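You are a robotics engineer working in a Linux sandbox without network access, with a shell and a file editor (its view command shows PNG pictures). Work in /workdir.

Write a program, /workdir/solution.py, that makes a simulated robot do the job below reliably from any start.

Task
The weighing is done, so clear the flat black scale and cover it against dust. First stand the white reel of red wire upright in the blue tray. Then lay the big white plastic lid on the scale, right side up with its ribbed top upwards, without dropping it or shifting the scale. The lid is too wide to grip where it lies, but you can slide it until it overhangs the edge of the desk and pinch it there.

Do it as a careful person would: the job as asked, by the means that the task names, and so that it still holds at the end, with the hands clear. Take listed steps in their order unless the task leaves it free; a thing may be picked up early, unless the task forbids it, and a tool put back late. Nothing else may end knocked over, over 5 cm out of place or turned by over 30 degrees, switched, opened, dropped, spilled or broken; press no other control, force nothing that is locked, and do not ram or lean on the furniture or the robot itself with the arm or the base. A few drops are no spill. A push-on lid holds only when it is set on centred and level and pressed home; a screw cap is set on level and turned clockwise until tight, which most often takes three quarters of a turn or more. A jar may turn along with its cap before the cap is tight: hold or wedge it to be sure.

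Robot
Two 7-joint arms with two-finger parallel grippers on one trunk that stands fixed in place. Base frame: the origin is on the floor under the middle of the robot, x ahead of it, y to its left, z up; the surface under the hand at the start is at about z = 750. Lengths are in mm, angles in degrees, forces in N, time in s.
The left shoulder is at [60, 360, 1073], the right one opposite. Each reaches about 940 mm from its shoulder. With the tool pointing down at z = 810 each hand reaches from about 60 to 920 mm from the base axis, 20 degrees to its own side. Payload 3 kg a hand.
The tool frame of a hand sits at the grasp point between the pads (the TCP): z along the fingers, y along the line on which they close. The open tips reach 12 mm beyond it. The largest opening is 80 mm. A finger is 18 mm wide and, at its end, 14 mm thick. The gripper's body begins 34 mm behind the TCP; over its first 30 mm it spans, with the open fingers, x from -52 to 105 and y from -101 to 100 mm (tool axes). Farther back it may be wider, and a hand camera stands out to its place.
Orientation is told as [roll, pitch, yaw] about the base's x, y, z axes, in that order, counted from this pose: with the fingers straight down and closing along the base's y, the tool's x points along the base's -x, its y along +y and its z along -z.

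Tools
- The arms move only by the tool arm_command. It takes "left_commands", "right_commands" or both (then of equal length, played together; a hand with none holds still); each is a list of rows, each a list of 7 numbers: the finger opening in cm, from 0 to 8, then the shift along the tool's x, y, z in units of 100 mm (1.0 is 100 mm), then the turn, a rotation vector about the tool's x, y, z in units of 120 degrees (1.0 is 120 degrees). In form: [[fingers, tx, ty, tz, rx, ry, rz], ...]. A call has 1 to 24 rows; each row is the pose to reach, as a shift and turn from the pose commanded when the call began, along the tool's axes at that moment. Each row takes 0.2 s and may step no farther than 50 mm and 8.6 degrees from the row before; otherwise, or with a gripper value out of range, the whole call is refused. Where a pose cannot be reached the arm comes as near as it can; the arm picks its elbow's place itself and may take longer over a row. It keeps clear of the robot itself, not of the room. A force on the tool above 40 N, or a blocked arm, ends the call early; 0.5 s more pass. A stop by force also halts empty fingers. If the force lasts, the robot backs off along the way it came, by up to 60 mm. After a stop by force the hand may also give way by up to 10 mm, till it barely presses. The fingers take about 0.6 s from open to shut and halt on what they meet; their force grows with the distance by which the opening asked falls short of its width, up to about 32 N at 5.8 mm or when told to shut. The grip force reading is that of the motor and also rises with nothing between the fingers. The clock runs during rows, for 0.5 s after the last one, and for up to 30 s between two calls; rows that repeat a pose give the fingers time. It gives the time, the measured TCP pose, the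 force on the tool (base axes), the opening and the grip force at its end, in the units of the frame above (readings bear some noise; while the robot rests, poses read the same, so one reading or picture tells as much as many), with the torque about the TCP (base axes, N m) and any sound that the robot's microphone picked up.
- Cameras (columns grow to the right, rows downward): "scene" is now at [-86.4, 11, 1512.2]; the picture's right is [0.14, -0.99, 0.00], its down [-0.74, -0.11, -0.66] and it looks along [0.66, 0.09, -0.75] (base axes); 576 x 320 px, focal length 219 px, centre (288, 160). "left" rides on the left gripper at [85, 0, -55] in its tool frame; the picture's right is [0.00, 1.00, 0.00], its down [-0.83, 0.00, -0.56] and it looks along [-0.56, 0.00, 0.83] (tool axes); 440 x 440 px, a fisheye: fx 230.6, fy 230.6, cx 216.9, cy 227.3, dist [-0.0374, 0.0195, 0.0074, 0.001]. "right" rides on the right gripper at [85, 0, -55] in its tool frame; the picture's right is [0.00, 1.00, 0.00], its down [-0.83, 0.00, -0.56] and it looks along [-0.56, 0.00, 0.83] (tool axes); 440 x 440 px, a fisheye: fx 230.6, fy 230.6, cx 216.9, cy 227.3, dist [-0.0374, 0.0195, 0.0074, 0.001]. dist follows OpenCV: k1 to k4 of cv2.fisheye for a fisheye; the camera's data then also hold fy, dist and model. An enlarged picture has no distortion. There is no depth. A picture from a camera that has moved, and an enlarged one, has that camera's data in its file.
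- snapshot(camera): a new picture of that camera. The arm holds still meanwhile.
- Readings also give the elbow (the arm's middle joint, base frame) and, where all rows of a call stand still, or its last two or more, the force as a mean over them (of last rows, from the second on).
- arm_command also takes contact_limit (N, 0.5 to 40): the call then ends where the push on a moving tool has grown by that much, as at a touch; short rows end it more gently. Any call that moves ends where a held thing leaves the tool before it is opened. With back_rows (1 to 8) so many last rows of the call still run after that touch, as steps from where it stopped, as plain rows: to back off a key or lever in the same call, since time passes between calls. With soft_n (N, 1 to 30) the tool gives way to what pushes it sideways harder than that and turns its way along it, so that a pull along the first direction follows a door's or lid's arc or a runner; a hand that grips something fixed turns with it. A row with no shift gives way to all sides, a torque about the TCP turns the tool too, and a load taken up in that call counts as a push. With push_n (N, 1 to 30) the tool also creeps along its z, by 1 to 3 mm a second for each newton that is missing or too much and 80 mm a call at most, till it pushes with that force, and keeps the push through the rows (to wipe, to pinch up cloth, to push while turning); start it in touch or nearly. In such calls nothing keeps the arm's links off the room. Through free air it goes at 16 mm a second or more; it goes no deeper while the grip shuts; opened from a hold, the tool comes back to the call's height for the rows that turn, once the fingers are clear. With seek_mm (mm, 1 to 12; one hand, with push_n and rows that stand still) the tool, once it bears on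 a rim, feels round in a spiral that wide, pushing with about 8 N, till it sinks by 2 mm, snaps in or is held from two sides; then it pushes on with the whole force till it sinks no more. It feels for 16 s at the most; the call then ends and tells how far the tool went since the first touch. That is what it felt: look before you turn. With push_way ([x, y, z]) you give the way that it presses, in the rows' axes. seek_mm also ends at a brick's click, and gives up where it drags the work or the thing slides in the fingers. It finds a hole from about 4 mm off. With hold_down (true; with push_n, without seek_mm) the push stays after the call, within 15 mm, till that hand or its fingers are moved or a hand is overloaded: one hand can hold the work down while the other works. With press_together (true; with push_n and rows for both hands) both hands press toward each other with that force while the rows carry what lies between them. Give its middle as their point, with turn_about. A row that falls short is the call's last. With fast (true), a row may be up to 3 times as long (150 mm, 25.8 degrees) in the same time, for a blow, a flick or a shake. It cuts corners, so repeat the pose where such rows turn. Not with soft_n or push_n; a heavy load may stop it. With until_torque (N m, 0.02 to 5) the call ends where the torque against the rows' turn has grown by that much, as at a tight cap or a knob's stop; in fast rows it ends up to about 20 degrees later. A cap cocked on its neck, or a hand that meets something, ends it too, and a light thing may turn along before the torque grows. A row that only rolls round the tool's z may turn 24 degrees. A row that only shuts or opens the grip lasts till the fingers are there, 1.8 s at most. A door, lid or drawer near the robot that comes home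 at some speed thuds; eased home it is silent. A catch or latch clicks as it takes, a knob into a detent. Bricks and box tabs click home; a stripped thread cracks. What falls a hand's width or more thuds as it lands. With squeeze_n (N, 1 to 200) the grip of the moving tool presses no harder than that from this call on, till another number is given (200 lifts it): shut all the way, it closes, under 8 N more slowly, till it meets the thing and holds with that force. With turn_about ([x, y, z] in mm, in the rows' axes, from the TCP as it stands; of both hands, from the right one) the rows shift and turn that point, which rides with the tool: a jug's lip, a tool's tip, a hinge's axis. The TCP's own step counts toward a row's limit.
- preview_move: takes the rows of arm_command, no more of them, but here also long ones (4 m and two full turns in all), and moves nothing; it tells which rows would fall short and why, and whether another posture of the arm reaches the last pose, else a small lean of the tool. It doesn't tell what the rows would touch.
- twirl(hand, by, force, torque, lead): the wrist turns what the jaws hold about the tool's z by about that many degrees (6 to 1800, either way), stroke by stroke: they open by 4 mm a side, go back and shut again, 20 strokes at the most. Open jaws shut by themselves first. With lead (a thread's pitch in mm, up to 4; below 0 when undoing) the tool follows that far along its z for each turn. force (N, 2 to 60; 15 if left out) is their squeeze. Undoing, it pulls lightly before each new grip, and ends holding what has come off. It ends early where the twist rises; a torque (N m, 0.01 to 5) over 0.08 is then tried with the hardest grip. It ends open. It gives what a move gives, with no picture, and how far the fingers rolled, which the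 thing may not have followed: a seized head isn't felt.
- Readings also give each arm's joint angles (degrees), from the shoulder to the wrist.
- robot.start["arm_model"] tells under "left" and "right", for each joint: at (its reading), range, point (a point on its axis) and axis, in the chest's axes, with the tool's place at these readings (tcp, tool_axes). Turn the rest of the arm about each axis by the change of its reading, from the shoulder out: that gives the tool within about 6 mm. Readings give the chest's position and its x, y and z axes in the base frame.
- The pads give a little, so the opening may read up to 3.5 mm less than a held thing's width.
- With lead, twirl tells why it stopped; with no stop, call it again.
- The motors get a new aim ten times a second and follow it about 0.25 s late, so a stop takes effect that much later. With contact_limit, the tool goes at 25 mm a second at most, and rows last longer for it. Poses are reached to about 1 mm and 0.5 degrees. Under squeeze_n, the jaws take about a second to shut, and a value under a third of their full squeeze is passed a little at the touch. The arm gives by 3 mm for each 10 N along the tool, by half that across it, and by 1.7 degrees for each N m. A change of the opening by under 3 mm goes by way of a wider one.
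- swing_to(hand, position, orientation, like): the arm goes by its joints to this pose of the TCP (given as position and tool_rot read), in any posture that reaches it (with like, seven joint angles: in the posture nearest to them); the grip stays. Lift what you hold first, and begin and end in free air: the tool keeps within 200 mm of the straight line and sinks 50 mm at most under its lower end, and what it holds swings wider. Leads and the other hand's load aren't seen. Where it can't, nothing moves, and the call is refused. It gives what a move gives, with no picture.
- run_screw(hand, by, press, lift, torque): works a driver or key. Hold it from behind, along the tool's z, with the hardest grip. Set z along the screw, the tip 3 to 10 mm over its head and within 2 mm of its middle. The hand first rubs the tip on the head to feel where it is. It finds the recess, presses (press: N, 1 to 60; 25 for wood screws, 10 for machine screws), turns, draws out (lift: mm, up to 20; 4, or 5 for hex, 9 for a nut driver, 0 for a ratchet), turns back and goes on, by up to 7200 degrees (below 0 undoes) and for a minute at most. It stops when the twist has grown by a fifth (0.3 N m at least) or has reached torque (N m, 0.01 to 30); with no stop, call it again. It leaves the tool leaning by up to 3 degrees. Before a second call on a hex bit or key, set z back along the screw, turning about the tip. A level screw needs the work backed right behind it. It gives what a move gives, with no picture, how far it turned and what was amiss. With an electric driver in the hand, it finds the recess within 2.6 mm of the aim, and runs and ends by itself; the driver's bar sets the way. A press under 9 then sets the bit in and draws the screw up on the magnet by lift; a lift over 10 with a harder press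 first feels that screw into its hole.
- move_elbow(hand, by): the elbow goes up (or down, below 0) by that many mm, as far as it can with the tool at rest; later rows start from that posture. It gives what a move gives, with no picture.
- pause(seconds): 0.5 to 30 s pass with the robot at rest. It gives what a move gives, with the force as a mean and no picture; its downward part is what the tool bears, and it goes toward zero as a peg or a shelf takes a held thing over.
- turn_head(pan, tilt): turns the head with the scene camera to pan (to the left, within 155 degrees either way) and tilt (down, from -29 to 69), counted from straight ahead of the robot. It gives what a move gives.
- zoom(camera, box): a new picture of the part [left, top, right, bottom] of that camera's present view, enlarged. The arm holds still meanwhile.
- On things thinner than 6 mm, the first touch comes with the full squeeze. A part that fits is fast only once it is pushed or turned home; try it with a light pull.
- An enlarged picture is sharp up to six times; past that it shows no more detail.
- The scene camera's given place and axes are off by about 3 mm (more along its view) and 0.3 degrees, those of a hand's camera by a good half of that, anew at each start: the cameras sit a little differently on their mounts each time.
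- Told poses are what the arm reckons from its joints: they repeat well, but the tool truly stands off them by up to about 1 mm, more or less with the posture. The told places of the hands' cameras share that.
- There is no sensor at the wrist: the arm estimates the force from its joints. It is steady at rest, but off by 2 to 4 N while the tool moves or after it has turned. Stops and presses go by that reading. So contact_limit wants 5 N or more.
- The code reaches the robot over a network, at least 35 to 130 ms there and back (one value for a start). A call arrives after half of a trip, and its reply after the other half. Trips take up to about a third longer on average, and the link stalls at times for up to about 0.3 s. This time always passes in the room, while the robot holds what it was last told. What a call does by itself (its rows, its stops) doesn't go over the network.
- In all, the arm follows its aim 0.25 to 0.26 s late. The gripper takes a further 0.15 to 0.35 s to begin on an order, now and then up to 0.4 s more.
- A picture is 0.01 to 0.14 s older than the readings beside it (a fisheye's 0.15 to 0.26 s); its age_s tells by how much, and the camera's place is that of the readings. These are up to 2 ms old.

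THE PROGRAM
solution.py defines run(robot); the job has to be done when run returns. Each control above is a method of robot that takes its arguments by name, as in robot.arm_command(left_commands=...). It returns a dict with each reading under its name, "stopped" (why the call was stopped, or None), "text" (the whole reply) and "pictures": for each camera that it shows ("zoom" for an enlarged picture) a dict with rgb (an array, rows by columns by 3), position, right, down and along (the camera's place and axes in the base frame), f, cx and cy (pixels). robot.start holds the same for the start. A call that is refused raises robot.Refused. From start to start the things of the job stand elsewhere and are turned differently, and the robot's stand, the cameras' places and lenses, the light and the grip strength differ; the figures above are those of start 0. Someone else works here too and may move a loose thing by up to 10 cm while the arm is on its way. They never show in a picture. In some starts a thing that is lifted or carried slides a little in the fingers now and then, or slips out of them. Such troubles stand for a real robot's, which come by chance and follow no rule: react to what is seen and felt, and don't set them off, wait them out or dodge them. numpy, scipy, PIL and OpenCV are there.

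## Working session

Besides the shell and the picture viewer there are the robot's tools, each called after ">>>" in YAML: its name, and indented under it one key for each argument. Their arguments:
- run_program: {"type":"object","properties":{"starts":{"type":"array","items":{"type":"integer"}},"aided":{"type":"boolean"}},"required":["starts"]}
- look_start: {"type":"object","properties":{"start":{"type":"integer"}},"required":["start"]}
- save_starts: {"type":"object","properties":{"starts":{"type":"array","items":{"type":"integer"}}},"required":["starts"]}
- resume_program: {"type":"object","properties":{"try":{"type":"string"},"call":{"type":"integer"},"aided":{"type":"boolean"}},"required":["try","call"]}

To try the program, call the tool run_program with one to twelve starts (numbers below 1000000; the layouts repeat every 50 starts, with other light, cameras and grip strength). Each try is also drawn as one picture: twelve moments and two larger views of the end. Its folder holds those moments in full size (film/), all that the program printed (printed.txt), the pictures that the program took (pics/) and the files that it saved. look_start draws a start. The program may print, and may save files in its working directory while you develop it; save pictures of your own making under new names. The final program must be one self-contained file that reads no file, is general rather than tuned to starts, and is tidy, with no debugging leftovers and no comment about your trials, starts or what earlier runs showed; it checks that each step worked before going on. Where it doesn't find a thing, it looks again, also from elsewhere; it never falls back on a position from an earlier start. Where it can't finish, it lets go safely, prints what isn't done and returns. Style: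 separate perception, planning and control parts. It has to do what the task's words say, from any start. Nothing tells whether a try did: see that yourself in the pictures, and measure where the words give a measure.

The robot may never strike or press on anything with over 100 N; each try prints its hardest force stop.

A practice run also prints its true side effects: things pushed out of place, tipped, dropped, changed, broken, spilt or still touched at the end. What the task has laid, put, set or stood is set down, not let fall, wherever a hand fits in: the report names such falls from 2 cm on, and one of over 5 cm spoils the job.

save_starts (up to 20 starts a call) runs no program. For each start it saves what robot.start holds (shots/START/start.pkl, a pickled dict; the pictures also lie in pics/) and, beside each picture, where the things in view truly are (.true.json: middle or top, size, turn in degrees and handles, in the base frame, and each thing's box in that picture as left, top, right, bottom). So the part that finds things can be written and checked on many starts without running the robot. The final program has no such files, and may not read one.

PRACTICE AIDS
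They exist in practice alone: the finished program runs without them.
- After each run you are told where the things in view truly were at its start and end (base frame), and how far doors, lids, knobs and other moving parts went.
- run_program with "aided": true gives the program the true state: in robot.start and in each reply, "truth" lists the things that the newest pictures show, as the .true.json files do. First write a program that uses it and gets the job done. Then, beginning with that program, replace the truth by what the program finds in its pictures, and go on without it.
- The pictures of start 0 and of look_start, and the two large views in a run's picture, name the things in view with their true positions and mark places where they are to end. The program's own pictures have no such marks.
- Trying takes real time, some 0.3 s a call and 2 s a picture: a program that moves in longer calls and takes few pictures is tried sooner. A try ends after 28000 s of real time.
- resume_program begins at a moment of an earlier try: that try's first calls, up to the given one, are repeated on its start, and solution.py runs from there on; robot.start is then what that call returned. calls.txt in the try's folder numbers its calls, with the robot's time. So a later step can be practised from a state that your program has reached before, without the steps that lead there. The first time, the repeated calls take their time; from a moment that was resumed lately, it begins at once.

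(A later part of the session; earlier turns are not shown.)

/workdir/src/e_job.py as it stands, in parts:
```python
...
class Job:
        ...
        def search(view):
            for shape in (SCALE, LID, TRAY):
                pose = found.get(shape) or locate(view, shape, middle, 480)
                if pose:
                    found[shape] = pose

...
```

```bash
cd /workdir; grep -n "lid (\|touchfit\|drag_lid\|shove_lid" runs/043_start154/log.txt | grep " lid (\|touchfit" | sed -E "s/'tilt//; s/seen.*spr [0-9.]+'//" | cut -c1-150 | head -70
```

```text
4:     lid ([479.5, -157.9, 748.6], 78.6,  0.5 ) ('TRUE', [479.0, -161.0, 762.0], -102.0, 0, [750.0, 773.0])
42:     lid ([478.9, -158.1, 748.7], 78.6,  0.5 ) ('TRUE', [479.0, -161.0, 762.0], -102.0, 0, [750.0, 773.0])
51:     touchfit [0.5 0.2 0. ] seen 0.27 sup 0.90 spr 0.41
55:     touchfit [0.8 0.3 0. ] seen 0.19 sup 0.98 spr 0.66
63:     lid ([477.3, -133.4, 748.5], 81.3,  0.5 ) ('TRUE', [477.0, -137.0, 762.0], -99.0, 0, [750.0, 773.0])
72:     touchfit [ 0.6 -0.   0. ] seen 0.27 sup 0.91 spr 0.44
76:     touchfit [0.3 1.  0. ] seen 0.19 sup 0.91 spr 0.67
84:     lid ([477.5, -133.2, 748.6], 81.4,  0.5 ) ('TRUE', [477.0, -137.0, 762.0], -99.0, 0, [750.0, 773.0])
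93:     touchfit [ 0.3 -0.8  0. ] seen 0.26 sup 0.95 spr 0.43
97:     touchfit [ 0.5 -0.4  0. ] seen 0.19 sup 0.96 spr 0.71
105:     lid ([477.3, -133.3, 748.3], 81.4,  0.5 ) ('TRUE', [477.0, -137.0, 762.0], -99.0, 0, [750.0, 773.0])
114:     touchfit [ 0.4 -0.6  0. ] seen 0.27 sup 0.94 spr 0.38
118:     touchfit [ 0.  -0.8  0. ] seen 0.19 sup 1.00 spr 0.70
126:     lid ([478.3, -134.2, 748.6], 81.5,  0.4 ) ('TRUE', [477.0, -137.0, 762.0], -99.0, 0, [750.0, 773.0])
135:     touchfit [-0.4 -0.2  0. ] seen 0.26 sup 0.98 spr 0.47
139:     touchfit [-0.4  0.4  0. ] seen 0.19 sup 0.98 spr 0.68
147:     lid ([477.9, -135.0, 748.8], 81.9,  0.4 ) ('TRUE', [477.0, -138.0, 762.0], -98.0, 0, [750.0, 773.0])
156:     touchfit [-0.4 -0.2  0. ] seen 0.26 sup 0.95 spr 0.42
160:     touchfit [-1.1 -0.6  0. ] seen 0.19 sup 1.00 spr 0.64
168:     lid ([477.4, -134.9, 748.5], 81.7,  0.5 ) ('TRUE', [477.0, -138.0, 762.0], -98.0, 0, [750.0, 773.0])
177:     touchfit [ 0.3 -0.1  0. ] seen 0.26 sup 0.95 spr 0.42
181:     touchfit [0.1 0.  0. ] seen 0.19 sup 0.98 spr 0.67
189:     lid ([478.2, -135.2, 748.5], 81.9,  0.4 ) ('TRUE', [477.0, -138.0, 762.0], -98.0, 0, [750.0, 773.0])
198:     touchfit [-0.7  0.2  0. ] seen 0.26 sup 0.94 spr 0.43
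202:     touchfit [-0.6  0.3  0. ] seen 0.19 sup 0.97 spr 0.61
210:     lid ([476.5, -134.6, 748.7], 81.8,  0.6 ) ('TRUE', [477.0, -138.0, 762.0], -98.0, 0, [750.0, 773.0])
218:     lid ([477.5, -135.0, 748.5], 81.8,  0.6 ) ('TRUE', [477.0, -138.0, 762.0], -98.0, 0, [750.0, 773.0])
227:     touchfit [-0.1  0.   0. ] seen 0.27 sup 0.95 spr 0.41
231:     touchfit [0.4 0.5 0. ] seen 0.19 sup 0.95 spr 0.74
239:     lid ([477.0, -134.8, 748.4], 81.8,  0.6 ) ('TRUE', [477.0, -138.0, 762.0], -98.0, 0, [750.0, 773.0])
248:     touchfit [ 0.4 -0.2  0. ] seen 0.26 sup 0.95 spr 0.42
252:     touchfit [0.5 0.2 0. ] seen 0.19 sup 0.96 spr 0.72
260:     lid ([477.3, -134.9, 748.5], 81.8,  0.5 ) ('TRUE', [477.0, -138.0, 762.0], -98.0, 0, [750.0, 773.0])
269:     touchfit [ 0.2 -0.2  0. ] seen 0.27 sup 0.93 spr 0.42
273:     touchfit [-0.2  0.1  0. ] seen 0.19 sup 0.98 spr 0.66
281:     lid ([477.2, -134.7, 748.6], 81.8,  0.6 ) ('TRUE', [477.0, -138.0, 762.0], -98.0, 0, [750.0, 773.0])
290:     touchfit [ 0.5 -0.3  0. ] seen 0.27 sup 0.93 spr 0.41
294:     touchfit [ 0.3 -0.2  0. ] seen 0.19 sup 0.96 spr 0.72
302:     lid ([477.3, -134.5, 749.2], 81.8,  0.5 ) ('TRUE', [477.0, -138.0, 762.0], -98.0, 0, [750.0, 773.0])
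311:     touchfit [-0.  -0.2  0. ] seen 0.27 sup 0.94 spr 0.41
315:     touchfit [-0.7 -0.3  0. ] seen 0.19 sup 1.00 spr 0.69
323:     lid ([477.3, -134.4, 748.7], 81.7,  0.5 ) ('TRUE', [476.0, -138.0, 762.0], -98.0, 0, [750.0, 773.0])
332:     touchfit [ 0.  -0.2  0. ] seen 0.26 sup 0.94 spr 0.42
336:     touchfit [-1.3 -0.5  0. ] seen 0.19 sup 1.00 spr 0.77
344:     lid ([478.1, -135.3, 748.4], 81.9,  0.4 ) ('TRUE', [476.0, -138.0, 762.0], -98.0, 0, [750.0, 773.0])
353:     touchfit [-0.8  0.5  0. ] seen 0.26 sup 0.94 spr 0.42
357:     touchfit [-1.   0.7  0. ] seen 0.19 sup 0.98 spr 0.70
365:     lid ([477.1, -134.5, 748.7], 81.8,  0.5 ) ('TRUE', [476.0, -138.0, 762.0], -98.0, 0, [750.0, 773.0])
374:     touchfit [ 0.2 -0.2  0. ] seen 0.27 sup 0.94 spr 0.42
378:     touchfit [0.  0.5 0. ] seen 0.19 sup 0.96 spr 0.73
386:     lid ([476.9, -134.6, 748.8], 81.9,  0.5 ) ('TRUE', [476.0, -138.0, 762.0], -98.0, 0, [750.0, 773.0])
394:     lid ([477.2, -134.7, 748.3], 81.9,  0.6 ) ('TRUE', [476.0, -138.0, 762.0], -98.0, 0, [750.0, 773.0])
403:     touchfit [ 0.1 -0.1  0. ] seen 0.26 sup 0.94 spr 0.42
407:     touchfit [ 0.1 -0.1  0. ] seen 0.19 sup 0.96 spr 0.73
415:     lid ([477.1, -134.4, 748.6], 81.8,  0.5 ) ('TRUE', [476.0, -138.0, 762.0], -98.0, 0, [750.0, 773.0])
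424:     touchfit [ 0.3 -0.4  0. ] seen 0.26 sup 0.95 spr 0.42
428:     touchfit [ 0.4 -0.   0. ] seen 0.19 sup 0.96 spr 0.73
436:     lid ([478.2, -134.4, 748.5], 82.1,  0.4 ) ('TRUE', [476.0, -138.0, 762.0], -98.0, 0, [750.0, 773.0])
445:     touchfit [-1.  -0.1  0. ] seen 0.26 sup 0.91 spr 0.43
449:     touchfit [-0.9  0.3  0. ] seen 0.19 sup 0.96 spr 0.70
457:     lid ([476.8, -135.1, 748.6], 82.0,  0.5 ) ('TRUE', [476.0, -138.0, 762.0], -98.0, 0, [750.0, 773.0])
466:     touchfit [ 0.4 -0.4  0. ] seen 0.27 sup 0.94 spr 0.41
470:     touchfit [0.2 0.  0. ] seen 0.19 sup 0.98 spr 0.71
478:     lid ([476.7, -134.8, 748.8], 82.0,  0.5 ) ('TRUE', [476.0, -138.0, 762.0], -98.0, 0, [750.0, 773.0])
487:     touchfit [ 0.2 -0.5  0. ] seen 0.31 sup 0.90 spr 0.28
491:     touchfit [-0.1 -0.7  0. ] seen 0.25 sup 0.91 spr 0.30
499:     lid ([459.2, -144.3, 748.3], 89.5,  0.6 ) ('TRUE', [459.0, -147.0, 762.0], -91.0, 0, [750.0, 773.0])
509:     lid ([460.3, -148.4, 748.7], 89.5,  0.3 ) ('TRUE', [459.0, -147.0, 762.0], -91.0, 0, [750.0, 773.0])
513:     lid ([459.8, -147.9, 748.8], 89.6,  0.3 ) ('TRUE', [459.0, -147.0, 762.0], -91.0, 0, [750.0, 773.0])
523:     lid ([458.3, -147.8, 797.0], 89.9,  4.0 ) ('TRUE', [457.0, -147.0, 810.0], -90.0, 4, [788.0, 831.0])
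```

View /workdir/runs/043_start154/film.png

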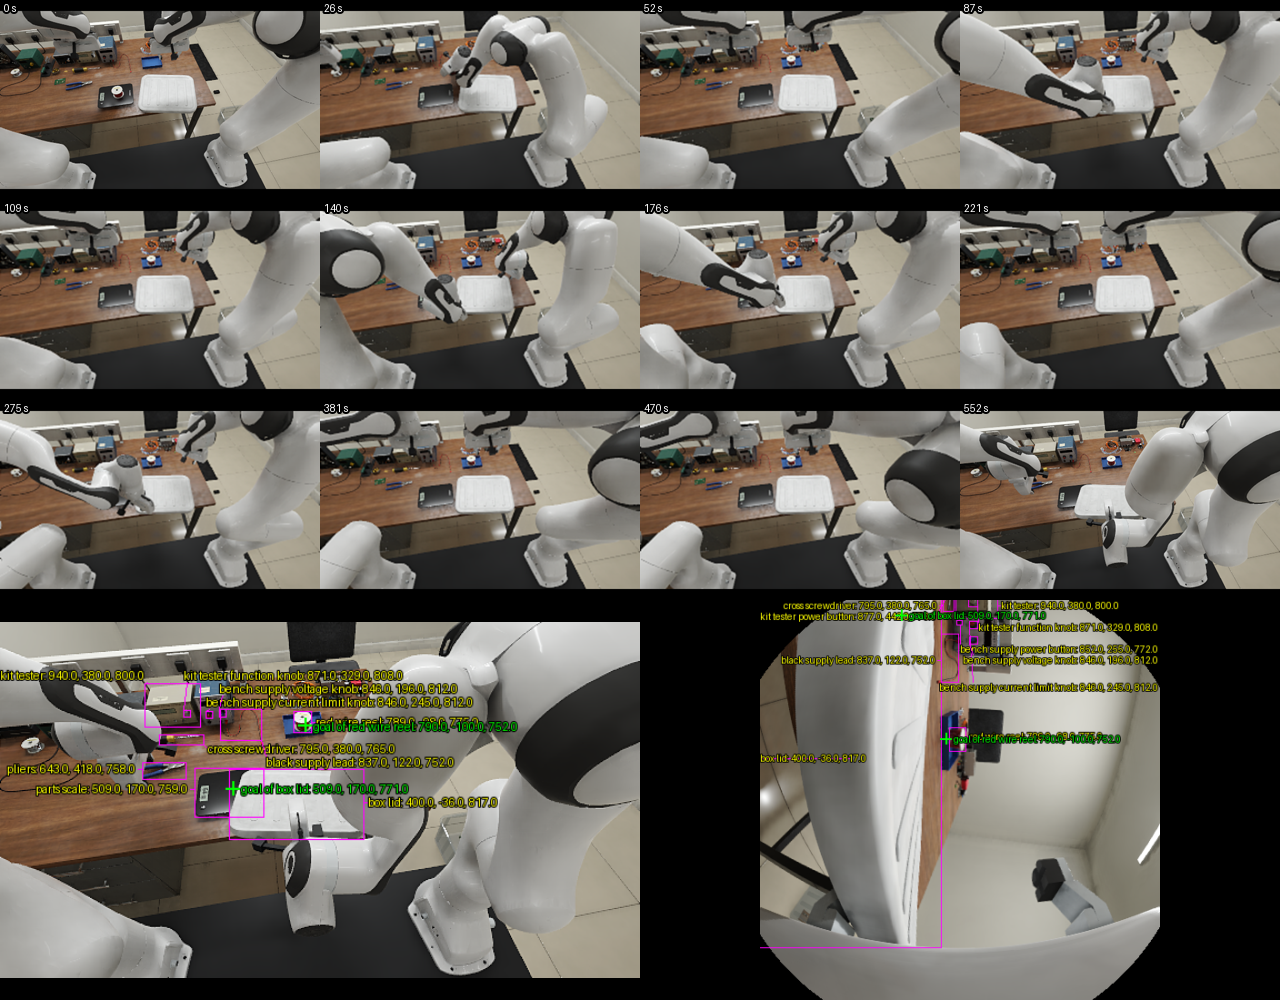

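```bash
cd /workdir; sed -n '42,84p' runs/043_start154/log.txt | sed -E 's/<slide_lid_out//; s/q\[[^]]*\]//g; s/g0 //g' | cut -c1-230; echo ....; sed -n '478,560p' runs/043_start154/log.txt | grep -v "^ *touchfit\|snapshot" | sed -E 's/<slide_lid_out//; s/q\[[^]]*\]//g; s/g0 //g' | cut -c1-200
```

```text
     lid ([478.9, -158.1, 748.7], 78.6, 'tilt 0.5 seen 1.00 sup 1.00 spr 0.37') ('TRUE', [479.0, -161.0, 762.0], -102.0, 0, [750.0, 773.0])
30 t52 move<views_over<measure_scale l [524.8, 171.7, 1079.7] w80.1 F[-0.3, 0.9, 2.1]   
31 snapshot left look<views_over<measure_scale
     scale ([509.5, 169.8, 748.3], 89.9, 'tilt 0.0 seen 1.00 sup 1.00 spr 0.34') ('TRUE', [510.0, 170.0, 759.0], 180.0, 0, [750.0, 768.0])
     edge ([349.0, 169.8, 750.0], -0.51)
32 t55 move<shove_lid l [369.4, 42.6, 899.7] w50.1 F[2.9, 3.4, -3.1]  | r [587.6, -359.6, 900.1] w50.1 F[4.2, 5.7, -2.8]   
33 t57 move<shove_lid l [369.8, 43.3, 804.9] w50.1 F[2.3, 2.0, -2.0]  | r [587.6, -359.7, 804.9] w50.1 F[2.9, 5.2, -3.8]   
34 snapshot left look<lid_has_moved<shove_lid
35 snapshot right look<lid_has_moved<shove_lid
     touchfit [0.5 0.2 0. ] seen 0.27 sup 0.90 spr 0.41
36 t59 feel<shove_lid l [370.1, 43.5, 770.1] w50.1 F[-0.7, -0.9, 1.6]  | r [587.8, -359.7, 770.5] w50.1 F[-0.7, 1.6, 0.8]   
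37 snapshot left look<lid_has_moved<shove_lid
38 snapshot right look<lid_has_moved<shove_lid
     touchfit [0.8 0.3 0. ] seen 0.19 sup 0.98 spr 0.66
39 t61 move<shove_lid l [376.8, 32.6, 769.9] w50.1 F[-1.9, 0.4, 0.6]  | r [580.9, -349.6, 769.6] w50.1 F[1.0, 1.2, -0.1]   
40 t63 shove_lid<cover_scale l [322.1, 23.7, 769.8] w50.1 F[0.3, -0.4, 0.7]  | r [593.8, -313.5, 770.1] w50.1 F[0.3, -0.1, 0.1]   
41 t64 move<shove_lid l [313.3, 32.0, 769.4] w50.1 F[-1.6, -0.7, 0.9]  | r [603.2, -322.7, 770.4] w50.1 F[-0.4, -0.1, 0.3]   
42 t66 move<rise<clear_hands l [312.5, 31.7, 899.8] w50.1 F[-0.2, 0.0, -0.3]  | r [602.8, -323.1, 899.4] w50.1 F[0.1, -0.3, 0.7]   
43 t69 move<cover_scale l [528.6, 170.3, 1079.5] w80.1 F[-2.2, -2.4, 3.9]   
44 t72 move<views_over<find_lid r [477.4, -145.2, 1079.7] w80.1 F[-1.3, -1.9, 1.9]   
45 snapshot right look<views_over<find_lid
     lid ([477.3, -133.4, 748.5], 81.3, 'tilt 0.5 seen 1.00 sup 1.00 spr 0.36') ('TRUE', [477.0, -137.0, 762.0], -99.0, 0, [750.0, 773.0])
46 t73 move<views_over<measure_scale l [528.4, 170.0, 1079.5] w80.1 F[-1.7, -3.2, 3.8]   
47 snapshot left look<views_over<measure_scale
     scale ([508.3, 167.5, 753.3], 89.9, 'tilt 0.0 seen 0.79 sup 0.99 spr 0.38') ('TRUE', [510.0, 170.0, 759.0], 180.0, 0, [750.0, 768.0])
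     edge ([348.7, 167.5, 750.0], -0.57)
48 t76 move<shove_lid l [358.9, 62.8, 899.2] w50.1 F[-1.3, 0.0, -1.2]  | r [594.7, -330.0, 899.5] w50.1 F[-0.2, 1.0, -0.1]   
49 t77 move<shove_lid l [359.1, 62.5, 804.7] w50.1 F[-0.4, -1.1, 0.6]  | r [595.1, -329.9, 804.7] w50.1 F[0.9, 0.4, 1.9]   
50 snapshot left look<lid_has_moved<shove_lid
51 snapshot right look<lid_has_moved<shove_lid
     touchfit [ 0.6 -0.   0. ] seen 0.27 sup 0.91 spr 0.44
52 t80 feel<shove_lid l [359.1, 62.5, 770.2] w50.1 F[0.3, 1.7, 0.5]  | r [595.2, -329.2, 770.4] w50.1 F[-1.3, -0.2, -0.2]   
53 snapshot left look<lid_has_moved<shove_lid
54 snapshot right look<lid_has_moved<shove_lid
     touchfit [0.3 1.  0. ] seen 0.19 sup 0.91 spr 0.67
55 t82 move<shove_lid l [366.7, 53.1, 769.8] w50.1 F[0.0, 1.8, -0.1]  | r [587.8, -319.3, 769.7] w50.1 F[-0.6, -1.3, -2.2]   
56 t84 shove_lid<cover_scale l [321.9, 21.1, 769.8] w50.1 F[-0.1, 1.5, -0.4]  | r [593.9, -316.3, 769.8] w50.1 F[-3.1, -2.5, -0.9]   
57 t85 move<shove_lid l [313.4, 30.4, 769.4] w50.1 F[-0.4, -0.9, 1.3]  | r [602.8, -325.7, 770.1] w50.1 F[-1.4, 0.0, -1.2]   
58 t86 move<rise<clear_hands l [313.3, 30.0, 899.5] w50.1 F[-1.5, 0.9, -2.3]  | r [602.2, -324.9, 900.2] w50.1 F[-1.3, -1.2, -0.1]   
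59 t89 move<cover_scale l [528.0, 168.1, 1080.0] w80.1 F[-4.2, -1.7, 3.4]   
60 t92 move<views_over<find_lid r [477.7, -147.1, 1079.5] w80.1 F[-2.8, -3.1, -0.4]   
61 snapshot right look<views_over<find_lid
     lid ([477.5, -133.2, 748.6], 81.4, 'tilt 0.5 seen 1.00 sup 1.00 spr 0.36') ('TRUE', [477.0, -137.0, 762.0], -99.0, 0, [750.0, 773.0])
....
     lid ([476.7, -134.8, 748.8], 82.0, 'tilt 0.5 seen 1.00 sup 1.00 spr 0.36') ('TRUE', [476.0, -138.0, 762.0], -98.0, 0, [750.0, 773.0])
360 t470 move<views_over<measure_scale l [527.1, 168.3, 1079.6] w80.1 F[-1.3, -0.4, 2.0]   
     scale ([508.8, 167.9, 753.4], 90.6, 'tilt 0.0 seen 0.81 sup 1.00 spr 0.37') ('TRUE', [510.0, 170.0, 759.0], 180.0, 0, [750.0, 768.0])
     edge ([348.8, 167.9, 750.0], -0.55)
362 t472 move<shove_lid l [361.3, 51.5, 899.8] w80.1 F[2.4, 0.8, 0.7]  | r [590.9, -320.6, 899.5] w80.1 F[0.4, 3.2, -0.1]   
363 t474 move<shove_lid l [361.8, 52.1, 804.4] w80.1 F[1.5, -0.2, 1.9]  | r [591.0, -321.0, 804.9] w80.1 F[-1.5, 2.4, -0.3]   
366 t476 feel<shove_lid l [361.5, 52.1, 769.9] w80.1 F[-1.6, 0.0, -2.3]  | r [591.2, -320.7, 769.9] w80.1 F[0.6, -1.5, 0.4]   
369 t478 move<shove_lid l [370.9, 39.4, 770.0] w80.1 F[-1.7, 3.1, -2.9]  | r [581.1, -308.4, 770.0] w80.1 F[1.8, -2.2, -0.6]   
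370 t480 shove_lid<cover_scale l [330.6, 11.4, 770.2] w80.1 F[-0.7, 2.1, -0.6]  | r [584.4, -306.7, 770.2] w80.1 F[-0.1, -2.0, -0.8]   
371 t482 move<shove_lid l [320.0, 23.0, 769.5] w80.1 F[-0.1, -2.6, -1.8]  | r [595.5, -317.6, 769.8] w80.1 F[-1.2, 0.0, 0.1]   
372 t484 move<rise<clear_hands l [319.3, 22.8, 899.9] w80.1 F[0.3, -0.6, -2.5]  | r [595.1, -317.5, 899.2] w80.1 F[-0.1, -1.9, -0.8]   
373 t486 move<cover_scale l [527.7, 168.4, 1080.2] w80.1 F[-2.3, -2.1, 1.9]   
374 t489 move<views_over<find_lid r [477.8, -146.2, 1079.3] w80.1 F[1.2, -1.3, 0.8]   
     lid ([459.2, -144.3, 748.3], 89.5, 'tilt 0.6 seen 1.00 sup 1.00 spr 0.37') ('TRUE', [459.0, -147.0, 762.0], -91.0, 0, [750.0, 773.0])
376 t490 move<views_over<measure_scale l [527.7, 168.3, 1080.0] w80.1 F[-2.3, -1.2, 1.5]   
     scale ([507.7, 169.4, 749.7], 90.3, 'tilt 0.0 seen 0.99 sup 0.96 spr 0.36') ('TRUE', [510.0, 170.0, 759.0], 180.0, 0, [750.0, 768.0])
     edge ([348.5, 169.4, 750.0], -0.55)
378 t493 move<pinch_lid<cover_scale l [449.5, 540.3, 1100.1] w80.1 F[-1.1, -1.7, 0.2]   
379 t495 move<pinch_lid<cover_scale r [449.7, -98.6, 949.2] w80.1 F[0.1, -3.2, 2.0]   
380 t499 reach<pinch_lid<cover_scale r [340.0, 39.9, 899.9] w80.1 F[-3.2, -4.2, 3.7]   
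381 t505 move<views_over<find_lid l [477.7, -144.9, 1079.9] w80.1 F[-1.9, 0.0, 0.4]   
     lid ([460.3, -148.4, 748.7], 89.5, 'tilt 0.3 seen 1.00 sup 1.00 spr 0.37') ('TRUE', [459.0, -147.0, 762.0], -91.0, 0, [750.0, 773.0])
383 t507 move<pinch_lid<cover_scale r [311.1, -146.7, 841.6] w80.1 F[-1.6, -4.3, 3.2]   
384 t508 move<views_over<find_lid l [478.5, -147.7, 1079.6] w80.1 F[-1.4, -0.1, -0.2]   
     lid ([459.8, -147.9, 748.8], 89.6, 'tilt 0.3 seen 1.00 sup 0.98 spr 0.37') ('TRUE', [459.0, -147.0, 762.0], -91.0, 0, [750.0, 773.0])
386 t510 move<pinch_lid<cover_scale r [311.2, -146.7, 841.6] w80.1 F[-1.9, -3.7, 3.7]   
387 t513 feel<pinch_lid<cover_scale r [311.6, -146.9, 771.9] w80.1 F[-0.9, -2.2, 1.0]   
388 t515 move<pinch_lid<cover_scale r [330.6, -147.3, 771.4] w80.1 F[-2.9, -1.4, 0.1]   
389 t521 grip<pinch_lid<cover_scale r [330.8, -147.5, 771.4] w12.9 g10 F[-2.6, -0.4, 0.1]   
390 t522 grip<pinch_lid<cover_scale r [331.0, -147.5, 771.8] w12.3 g28 F[-2.3, -0.6, -0.1]   
391 t524 move<move_lid<move_lid r [330.3, -146.8, 800.6] w8.1 g29 F[-0.7, -0.5, -1.4]   
392 t526 move<move_lid<move_lid r [329.8, -147.5, 825.6] w7.5 g28 F[-1.0, 2.0, -3.1]   
393 t527 move<views_over<find_lid l [478.7, -148.2, 1079.5] w80.1 F[-0.8, -0.8, 0.7]   
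     lid ([458.3, -147.8, 797.0], 89.9, 'tilt 4.0 seen 1.00 sup 0.98 spr 0.36') ('TRUE', [457.0, -147.0, 810.0], -90.0, 4, [788.0, 831.0])
395 t530 move<move_lid<move_lid r [331.6, -23.4, 826.2] w7.5 g28 F[-1.4, -1.5, -4.3]   
396 t531 grip<move_lid<carry_lid r [331.9, -23.5, 825.4] w50.1 F[-1.1, -0.5, -2.0]   
397 t532 move<move_lid<carry_lid r [292.0, -22.5, 826.0] w50.1 F[-1.9, 0.0, -1.6]   right hand out of reach, approached as far as the arm can: row 4 (row 4: the arm would meet the robot's body; short 
398 t534 grip<lay_lid_down<let_go r [292.2, -22.5, 825.8] w80.1 F[-2.6, -0.4, -1.4]   
399 t536 move<views_over<find_lid l [478.2, -23.8, 1079.8] w80.1 F[-1.7, -1.2, 1.8]   
     lid ([420.2, -37.7, 764.8], 81.8, 'tilt 4.3 seen 1.00 sup 0.90 spr 0.36') ('TRUE', [420.0, -39.0, 778.0], -98.0, 4, [748.0, 808.0])
401 t539 move<lay_lid_down<let_go r [285.8, -22.1, 809.1] w80.1 F[-0.4, -0.2, -0.6]   right hand out of reach, approached as far as the arm can: row 5 (row 5: the arm would meet the robot's body; shor
402 t540 grip<lay_lid_down<let_go r [285.8, -22.2, 809.1] w80.1 F[-0.2, -0.5, -1.2]   
403 t541 move<views_over<find_lid l [438.5, -37.6, 1079.8] w80.1 F[-0.1, -2.0, 1.5]   
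     lid ([403.7, -36.1, 759.1], 82.8, 'tilt 3.7 seen 1.00 sup 0.95 spr 0.39') ('TRUE', [403.0, -36.0, 772.0], -97.0, 3, [750.0, 795.0])
405 t542 move<lay_lid_down<let_go r [285.9, -22.2, 809.1] w80.1 F[-0.1, -1.6, -1.0]   right hand out of reach, approached as far as the arm can: row 1 (row 1: the arm would meet the robot's body; shor
```

```bash
cd /workdir; cat > dev/t13.py <<'EOF'
import glob,re,numpy as np
for f in sorted(glob.glob('runs/0[34]*_start*/log.txt')):
    L=open(f).read().split('\n'); out=[]
    lids=[(i,[float(v) for v in re.findall(r'-?\d+\.?\d*',l)[:4]]) for i,l in enumerate(L) if l.startswith('     lid (')]
    for i,l in enumerate(L):
        kind=None
        if re.search(r't\d+ shove_lid<',l): kind='w'+re.search(r'w(\d+)',l).group(1)
        if 'feel<drag_lid' in l and 'feel<drag_lid' not in L[i+1] and 'snapshot' not in L[i+1]: kind='drag'
        if kind:
            b=[p for j,p in lids if j<i][-1]; a=[p for j,p in lids if j>i][0]
            out.append('%s(%d,%d,%d>%d,%d,%d)'%(kind,b[0],b[1],b[3]%180,a[0],a[1],a[3]%180))
    if any(o[:2] in('w5','w4','dr') for o in out): print(f[5:-8],' '.join(out[:7]))
EOF
python dev/t13.py; cat dev/t7.py
```

```text
032_start11 w16(593,-117,80>541,-77,80) w16(541,-77,80>542,-77,80) w16(542,-77,80>541,-77,80) w16(541,-77,80>542,-77,80) w16(542,-77,80>541,-77,80) w16(541,-77,80>541,-77,80) w16(541,-77,80>541,-77,80)
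032_start4 w49(480,-161,78>476,-134,80) w49(476,-134,80>475,-136,81) w80(475,-136,81>457,-145,89)
032_start72 drag(505,-287,88>513,-278,89) w80(513,-278,89>508,-143,90)
034_start11 drag(593,-117,80>580,-121,80) w50(580,-121,80>533,-77,79) w50(533,-77,79>530,-80,81) w50(530,-80,81>524,-79,81) w50(524,-79,81>521,-81,82) w80(521,-81,82>501,-95,89)
043_start154 w50(478,-158,78>477,-133,81) w50(477,-133,81>477,-133,81) w50(477,-133,81>477,-133,81) w50(477,-133,81>478,-134,81) w50(478,-134,81>477,-135,81) w50(477,-135,81>477,-134,81) w50(477,-134,81>478,-135,81)
import sys,time,json; sys.path.insert(0,'/workdir/dev')
from lib import *
rng=np.random.default_rng(int(sys.argv[1]) if len(sys.argv)>1 else 0)
from collections import Counter
def sim(xs,ys,lid):
    scale=Pose.level(xs+rng.normal(-2,2),ys+rng.normal(0,1.5),750,90); edge=Pose.level(xs-160,ys,750,0); tray=Pose.level(xs+280,ys-270,750,90)
    spot=pinch_spot(scale,edge); seq=''
    for i in range(8):
        if in_line(lid,spot,7 if i else 4) and -14<lid.position[1]-spot.position[1]<30: break
        P=plan_shove(lid,spot,scale,tray)
        if P: lid=P[1][-1]; seq+={80:'S',50:'m',16:'n'}[int(P[0].opening)]
        else: p=plan_drag(lid,spot,scale,tray); lid=lid.carried(p[0],p[-1]); seq+='D'
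        lid=Pose.level(*(lid.position+rng.normal(0,1.5,3))[:2],750,lid.yaw+rng.normal(0,.7))
    return seq
for s in range(30):
    T={t['name']:t for c in ('scene','right') for t in json.load(open(f'shots/{s}/pics/000_{c}.true.json'))['things']}
    c,l=T['parts scale']['centre'],T['box lid']; lid=Pose.level(*l['centre'][:2],750,l['yaw'])
    print(s,c[:2],(lid.position-c)[:2],l['yaw']%180,'tilt',l['tilt'],'gap',round(gap(lid,SCALE,Pose.level(*c,90))),round(gap(lid,TRAY,Pose.level(c[0]+280,c[1]-270,750,90))),sim(*c[:2],lid))
C=Counter(); t0=time.time()
for k in range(250):
    xs,ys=rng.choice([510,560,610]),rng.choice([170,220,270])
    scale=Pose.level(xs,ys,750,90); tray=Pose.level(xs+280,ys-270,750,90)
    lid=Pose.level(xs+rng.uniform(-55,60),ys+rng.uniform(-480,-290),750,rng.choice([0,90,90])+rng.uniform(-28,28))
    if gap(lid,SCALE,scale)<5 or gap(lid,TRAY,tray)<3: continue
    seq=sim(xs,ys,lid); C[seq]+=1
    if 'D' in seq: print(xs,ys,(lid.position-scale.position).round(),round(lid.yaw),seq)
print(C,time.time()-t0)
```

```bash
cd /workdir; for s in 153 155; do echo == $s; awk '/move_lid<carry_lid/{f=1} f' runs/043_start$s/log.txt | grep " lid (\|scale (" | sed -E "s/.*(lid|scale) \(.*TRUE',/\1/" | head -6; done; echo == 151; sed -n '20,75p' runs/043_start151/log.txt | grep -v snapshot | sed -E "s/q\[[^]]*\]//g; s/g0 //g; s/'tilt.*spr [0-9.]+'//; s/<stand_reel_in_tray//" | cut -c1-150
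```

```text
== 153
lid [562.0, 168.0, 764.0], -93.0, 1, [750.0, 779.0])
lid [562.0, 168.0, 764.0], -93.0, 1, [750.0, 779.0])
lid [562.0, 168.0, 764.0], -93.0, 1, [750.0, 779.0])
lid [603.0, 178.0, 764.0], -90.0, 1, [750.0, 778.0])
lid [603.0, 194.0, 764.0], -90.0, 1, [750.0, 778.0])
== 155
lid [516.0, 124.0, 771.0], 80.0, 3, [750.0, 792.0])
lid [516.0, 124.0, 771.0], 80.0, 3, [750.0, 792.0])
lid [516.0, 124.0, 771.0], 80.0, 3, [750.0, 792.0])
lid [516.0, 124.0, 771.0], 80.0, 3, [750.0, 792.0])
lid [519.0, 134.0, 810.0], 84.0, 4, [784.0, 836.0])
lid [518.0, 134.0, 805.0], 84.0, 5, [778.0, 832.0])
== 151
     reel ([541.5, 248.4, 767.6], 0.0, ) ('TRUE', [546.0, 248.0, 791.0], -87.0, 0, [768.0, 814.0])
14 t21 grip<pick_reel r [537.7, 243.5, 796.3] w48.0 g30 F[0.5, 0.8, 2.1]   
15 t22 move<move_reel<move_reel r [537.4, 243.6, 821.0] w48.0 g30 F[1.2, 0.1, -1.0]   
     reel ([538.6, 250.8, 791.8], -0.0, ) ('TRUE', [543.0, 250.0, 815.0], -87.0, 0, [792.0, 839.0])
17 t24 move<move_reel<move_reel r [662.6, 92.0, 820.9] w48.0 g30 F[0.9, 0.6, -1.4]   
     reel ([665.8, 98.3, 792.0], -14.8, ) ('TRUE', [670.0, 97.0, 816.0], -102.0, 0, [792.0, 839.0])
19 t26 grip<move_reel<carry_reel r [662.6, 92.1, 821.0] w79.9 F[0.6, 1.1, -0.3]   
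20 t28 move<move_reel<carry_reel r [635.8, 71.4, 869.7] w79.9 F[1.9, 0.4, -0.1]   
21 t30 grip<move_reel<carry_reel r [635.3, 71.4, 869.7] w0.0 g24 F[1.8, 0.8, 0.5]   
22 t32 grip<set_reel_down<let_go r [635.3, 71.4, 869.7] w79.9 F[2.1, 0.9, 0.7]   
23 t34 move<set_reel_down<let_go r [584.5, 33.6, 959.9] w79.9 F[1.1, 0.1, -0.8]   
24 t34 move<run l [449.8, 540.2, 1100.0] w79.9 F[0.9, -1.4, -0.4]   
25 t36 move<reach<find_reel r [596.4, 46.5, 892.9] w79.9 F[1.8, -0.4, 1.6]   
     reel ([625.7, 82.6, 748.8], 0.0, ) ('TRUE', [630.0, 82.0, 773.0], -103.0, 0, [750.0, 796.0])
27 t37 grip<pick_reel r [596.5, 46.3, 893.1] w79.9 F[1.2, -0.6, 1.3]   
28 t38 move<pick_reel r [590.6, 56.6, 830.4] w79.9 F[2.4, 0.3, 1.7]   
     reel ([625.3, 83.1, 748.8], 0.0, ) ('TRUE', [630.0, 82.0, 773.0], -103.0, 0, [750.0, 796.0])
30 t41 feel<pick_reel r [616.7, 78.4, 782.8] w79.9 F[-1.6, 0.2, 1.2]  stopped in row 13 (right hand): the force on the tool changed by as much as was 
31 t43 move<pick_reel r [591.8, 55.3, 830.5] w79.9 F[-1.4, 1.4, -1.8]   
32 t44 move<pick_reel r [591.9, 55.5, 830.7] w79.9 F[-1.1, 0.6, -1.9]   
     reel ([625.7, 83.1, 748.9], 0.0, ) ('TRUE', [630.0, 82.0, 773.0], -103.0, 0, [750.0, 796.0])
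34 t47 feel<pick_reel r [617.6, 76.0, 782.9] w79.9 F[-1.3, -3.0, 3.8]  stopped in row 14 (right hand): the force on the tool changed by as much as was
35 t49 move<pick_reel r [591.8, 57.0, 831.3] w79.9 F[1.0, -0.6, 0.5]   
36 t50 move<pick_reel r [592.0, 56.9, 831.4] w79.9 F[0.8, -0.3, 0.4]   
     reel ([625.7, 83.1, 748.9], 0.0, ) ('TRUE', [630.0, 82.0, 773.0], -103.0, 0, [750.0, 796.0])
38 t54 feel<pick_reel r [620.5, 78.6, 783.0] w79.7 F[-1.2, -1.5, 2.6]  stopped in row 14 (right hand): the force on the tool changed by as much as was
39 t55 move<pick_reel r [590.9, 56.4, 830.6] w79.9 F[-1.2, -0.3, 0.2]   
40 t56 move<pick_reel r [591.1, 56.1, 830.6] w79.9 F[-1.1, -0.5, 0.7]   
     reel ([625.8, 83.2, 748.9], 0.0, ) ('TRUE', [630.0, 82.0, 773.0], -103.0, 0, [750.0, 796.0])
42 t60 feel<pick_reel r [617.7, 77.6, 782.9] w79.9 F[1.1, 1.4, 3.3]  stopped in row 14 (right hand): the force on the tool changed by as much as was a
43 t62 move<pick_reel r [591.8, 55.5, 829.6] w79.9 F[1.6, -1.4, -0.2]   
44 t63 move<pick_reel r [591.7, 55.4, 829.7] w79.9 F[1.3, -0.4, -0.5]   
     reel ([626.0, 83.3, 748.8], 0.0, ) ('TRUE', [630.0, 82.0, 773.0], -103.0, 0, [750.0, 796.0])
46 t66 feel<pick_reel r [618.0, 76.5, 783.4] w79.9 F[-2.2, -1.9, 3.7]  stopped in row 14 (right hand): the force on the tool changed by as much as was
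47 t68 move<pick_reel r [591.8, 56.1, 830.1] w79.9 F[-1.3, 1.2, 0.2]   
48 t69 move<rise<clear_hands r [590.9, 56.7, 898.5] w79.9 F[-0.5, 1.0, -1.5]   
49 t70 move<run l [449.8, 540.2, 1100.0] w79.9 F[1.6, -0.5, 0.2]   
50 t71 move<reach<find_reel r [557.3, 30.4, 891.4] w79.9 F[-0.3, -0.4, 1.0]   
     reel ([625.6, 83.5, 748.9], 0.0, ) ('TRUE', [630.0, 82.0, 773.0], -103.0, 0, [750.0, 796.0])
52 t72 grip<pick_reel r [557.5, 30.1, 891.3] w79.9 F[-0.7, -0.1, 1.2]   
53 t74 move<pick_reel r [591.3, 56.4, 829.8] w79.9 F[-1.0, 1.0, 0.1]   
     reel ([626.1, 82.3, 749.1], 0.0, ) ('TRUE', [630.0, 82.0, 773.0], -103.0, 0, [750.0, 796.0])
55 t77 feel<pick_reel r [618.5, 76.1, 782.8] w79.9 F[-1.1, -1.5, -0.2]  stopped in row 13 (right hand): the force on the tool changed by as much as wa
56 t79 move<pick_reel r [591.6, 55.9, 830.8] w79.9 F[0.6, 0.5, -0.1]   
57 t80 move<pick_reel r [591.6, 55.8, 830.7] w79.9 F[0.5, 0.2, 0.4]   
```

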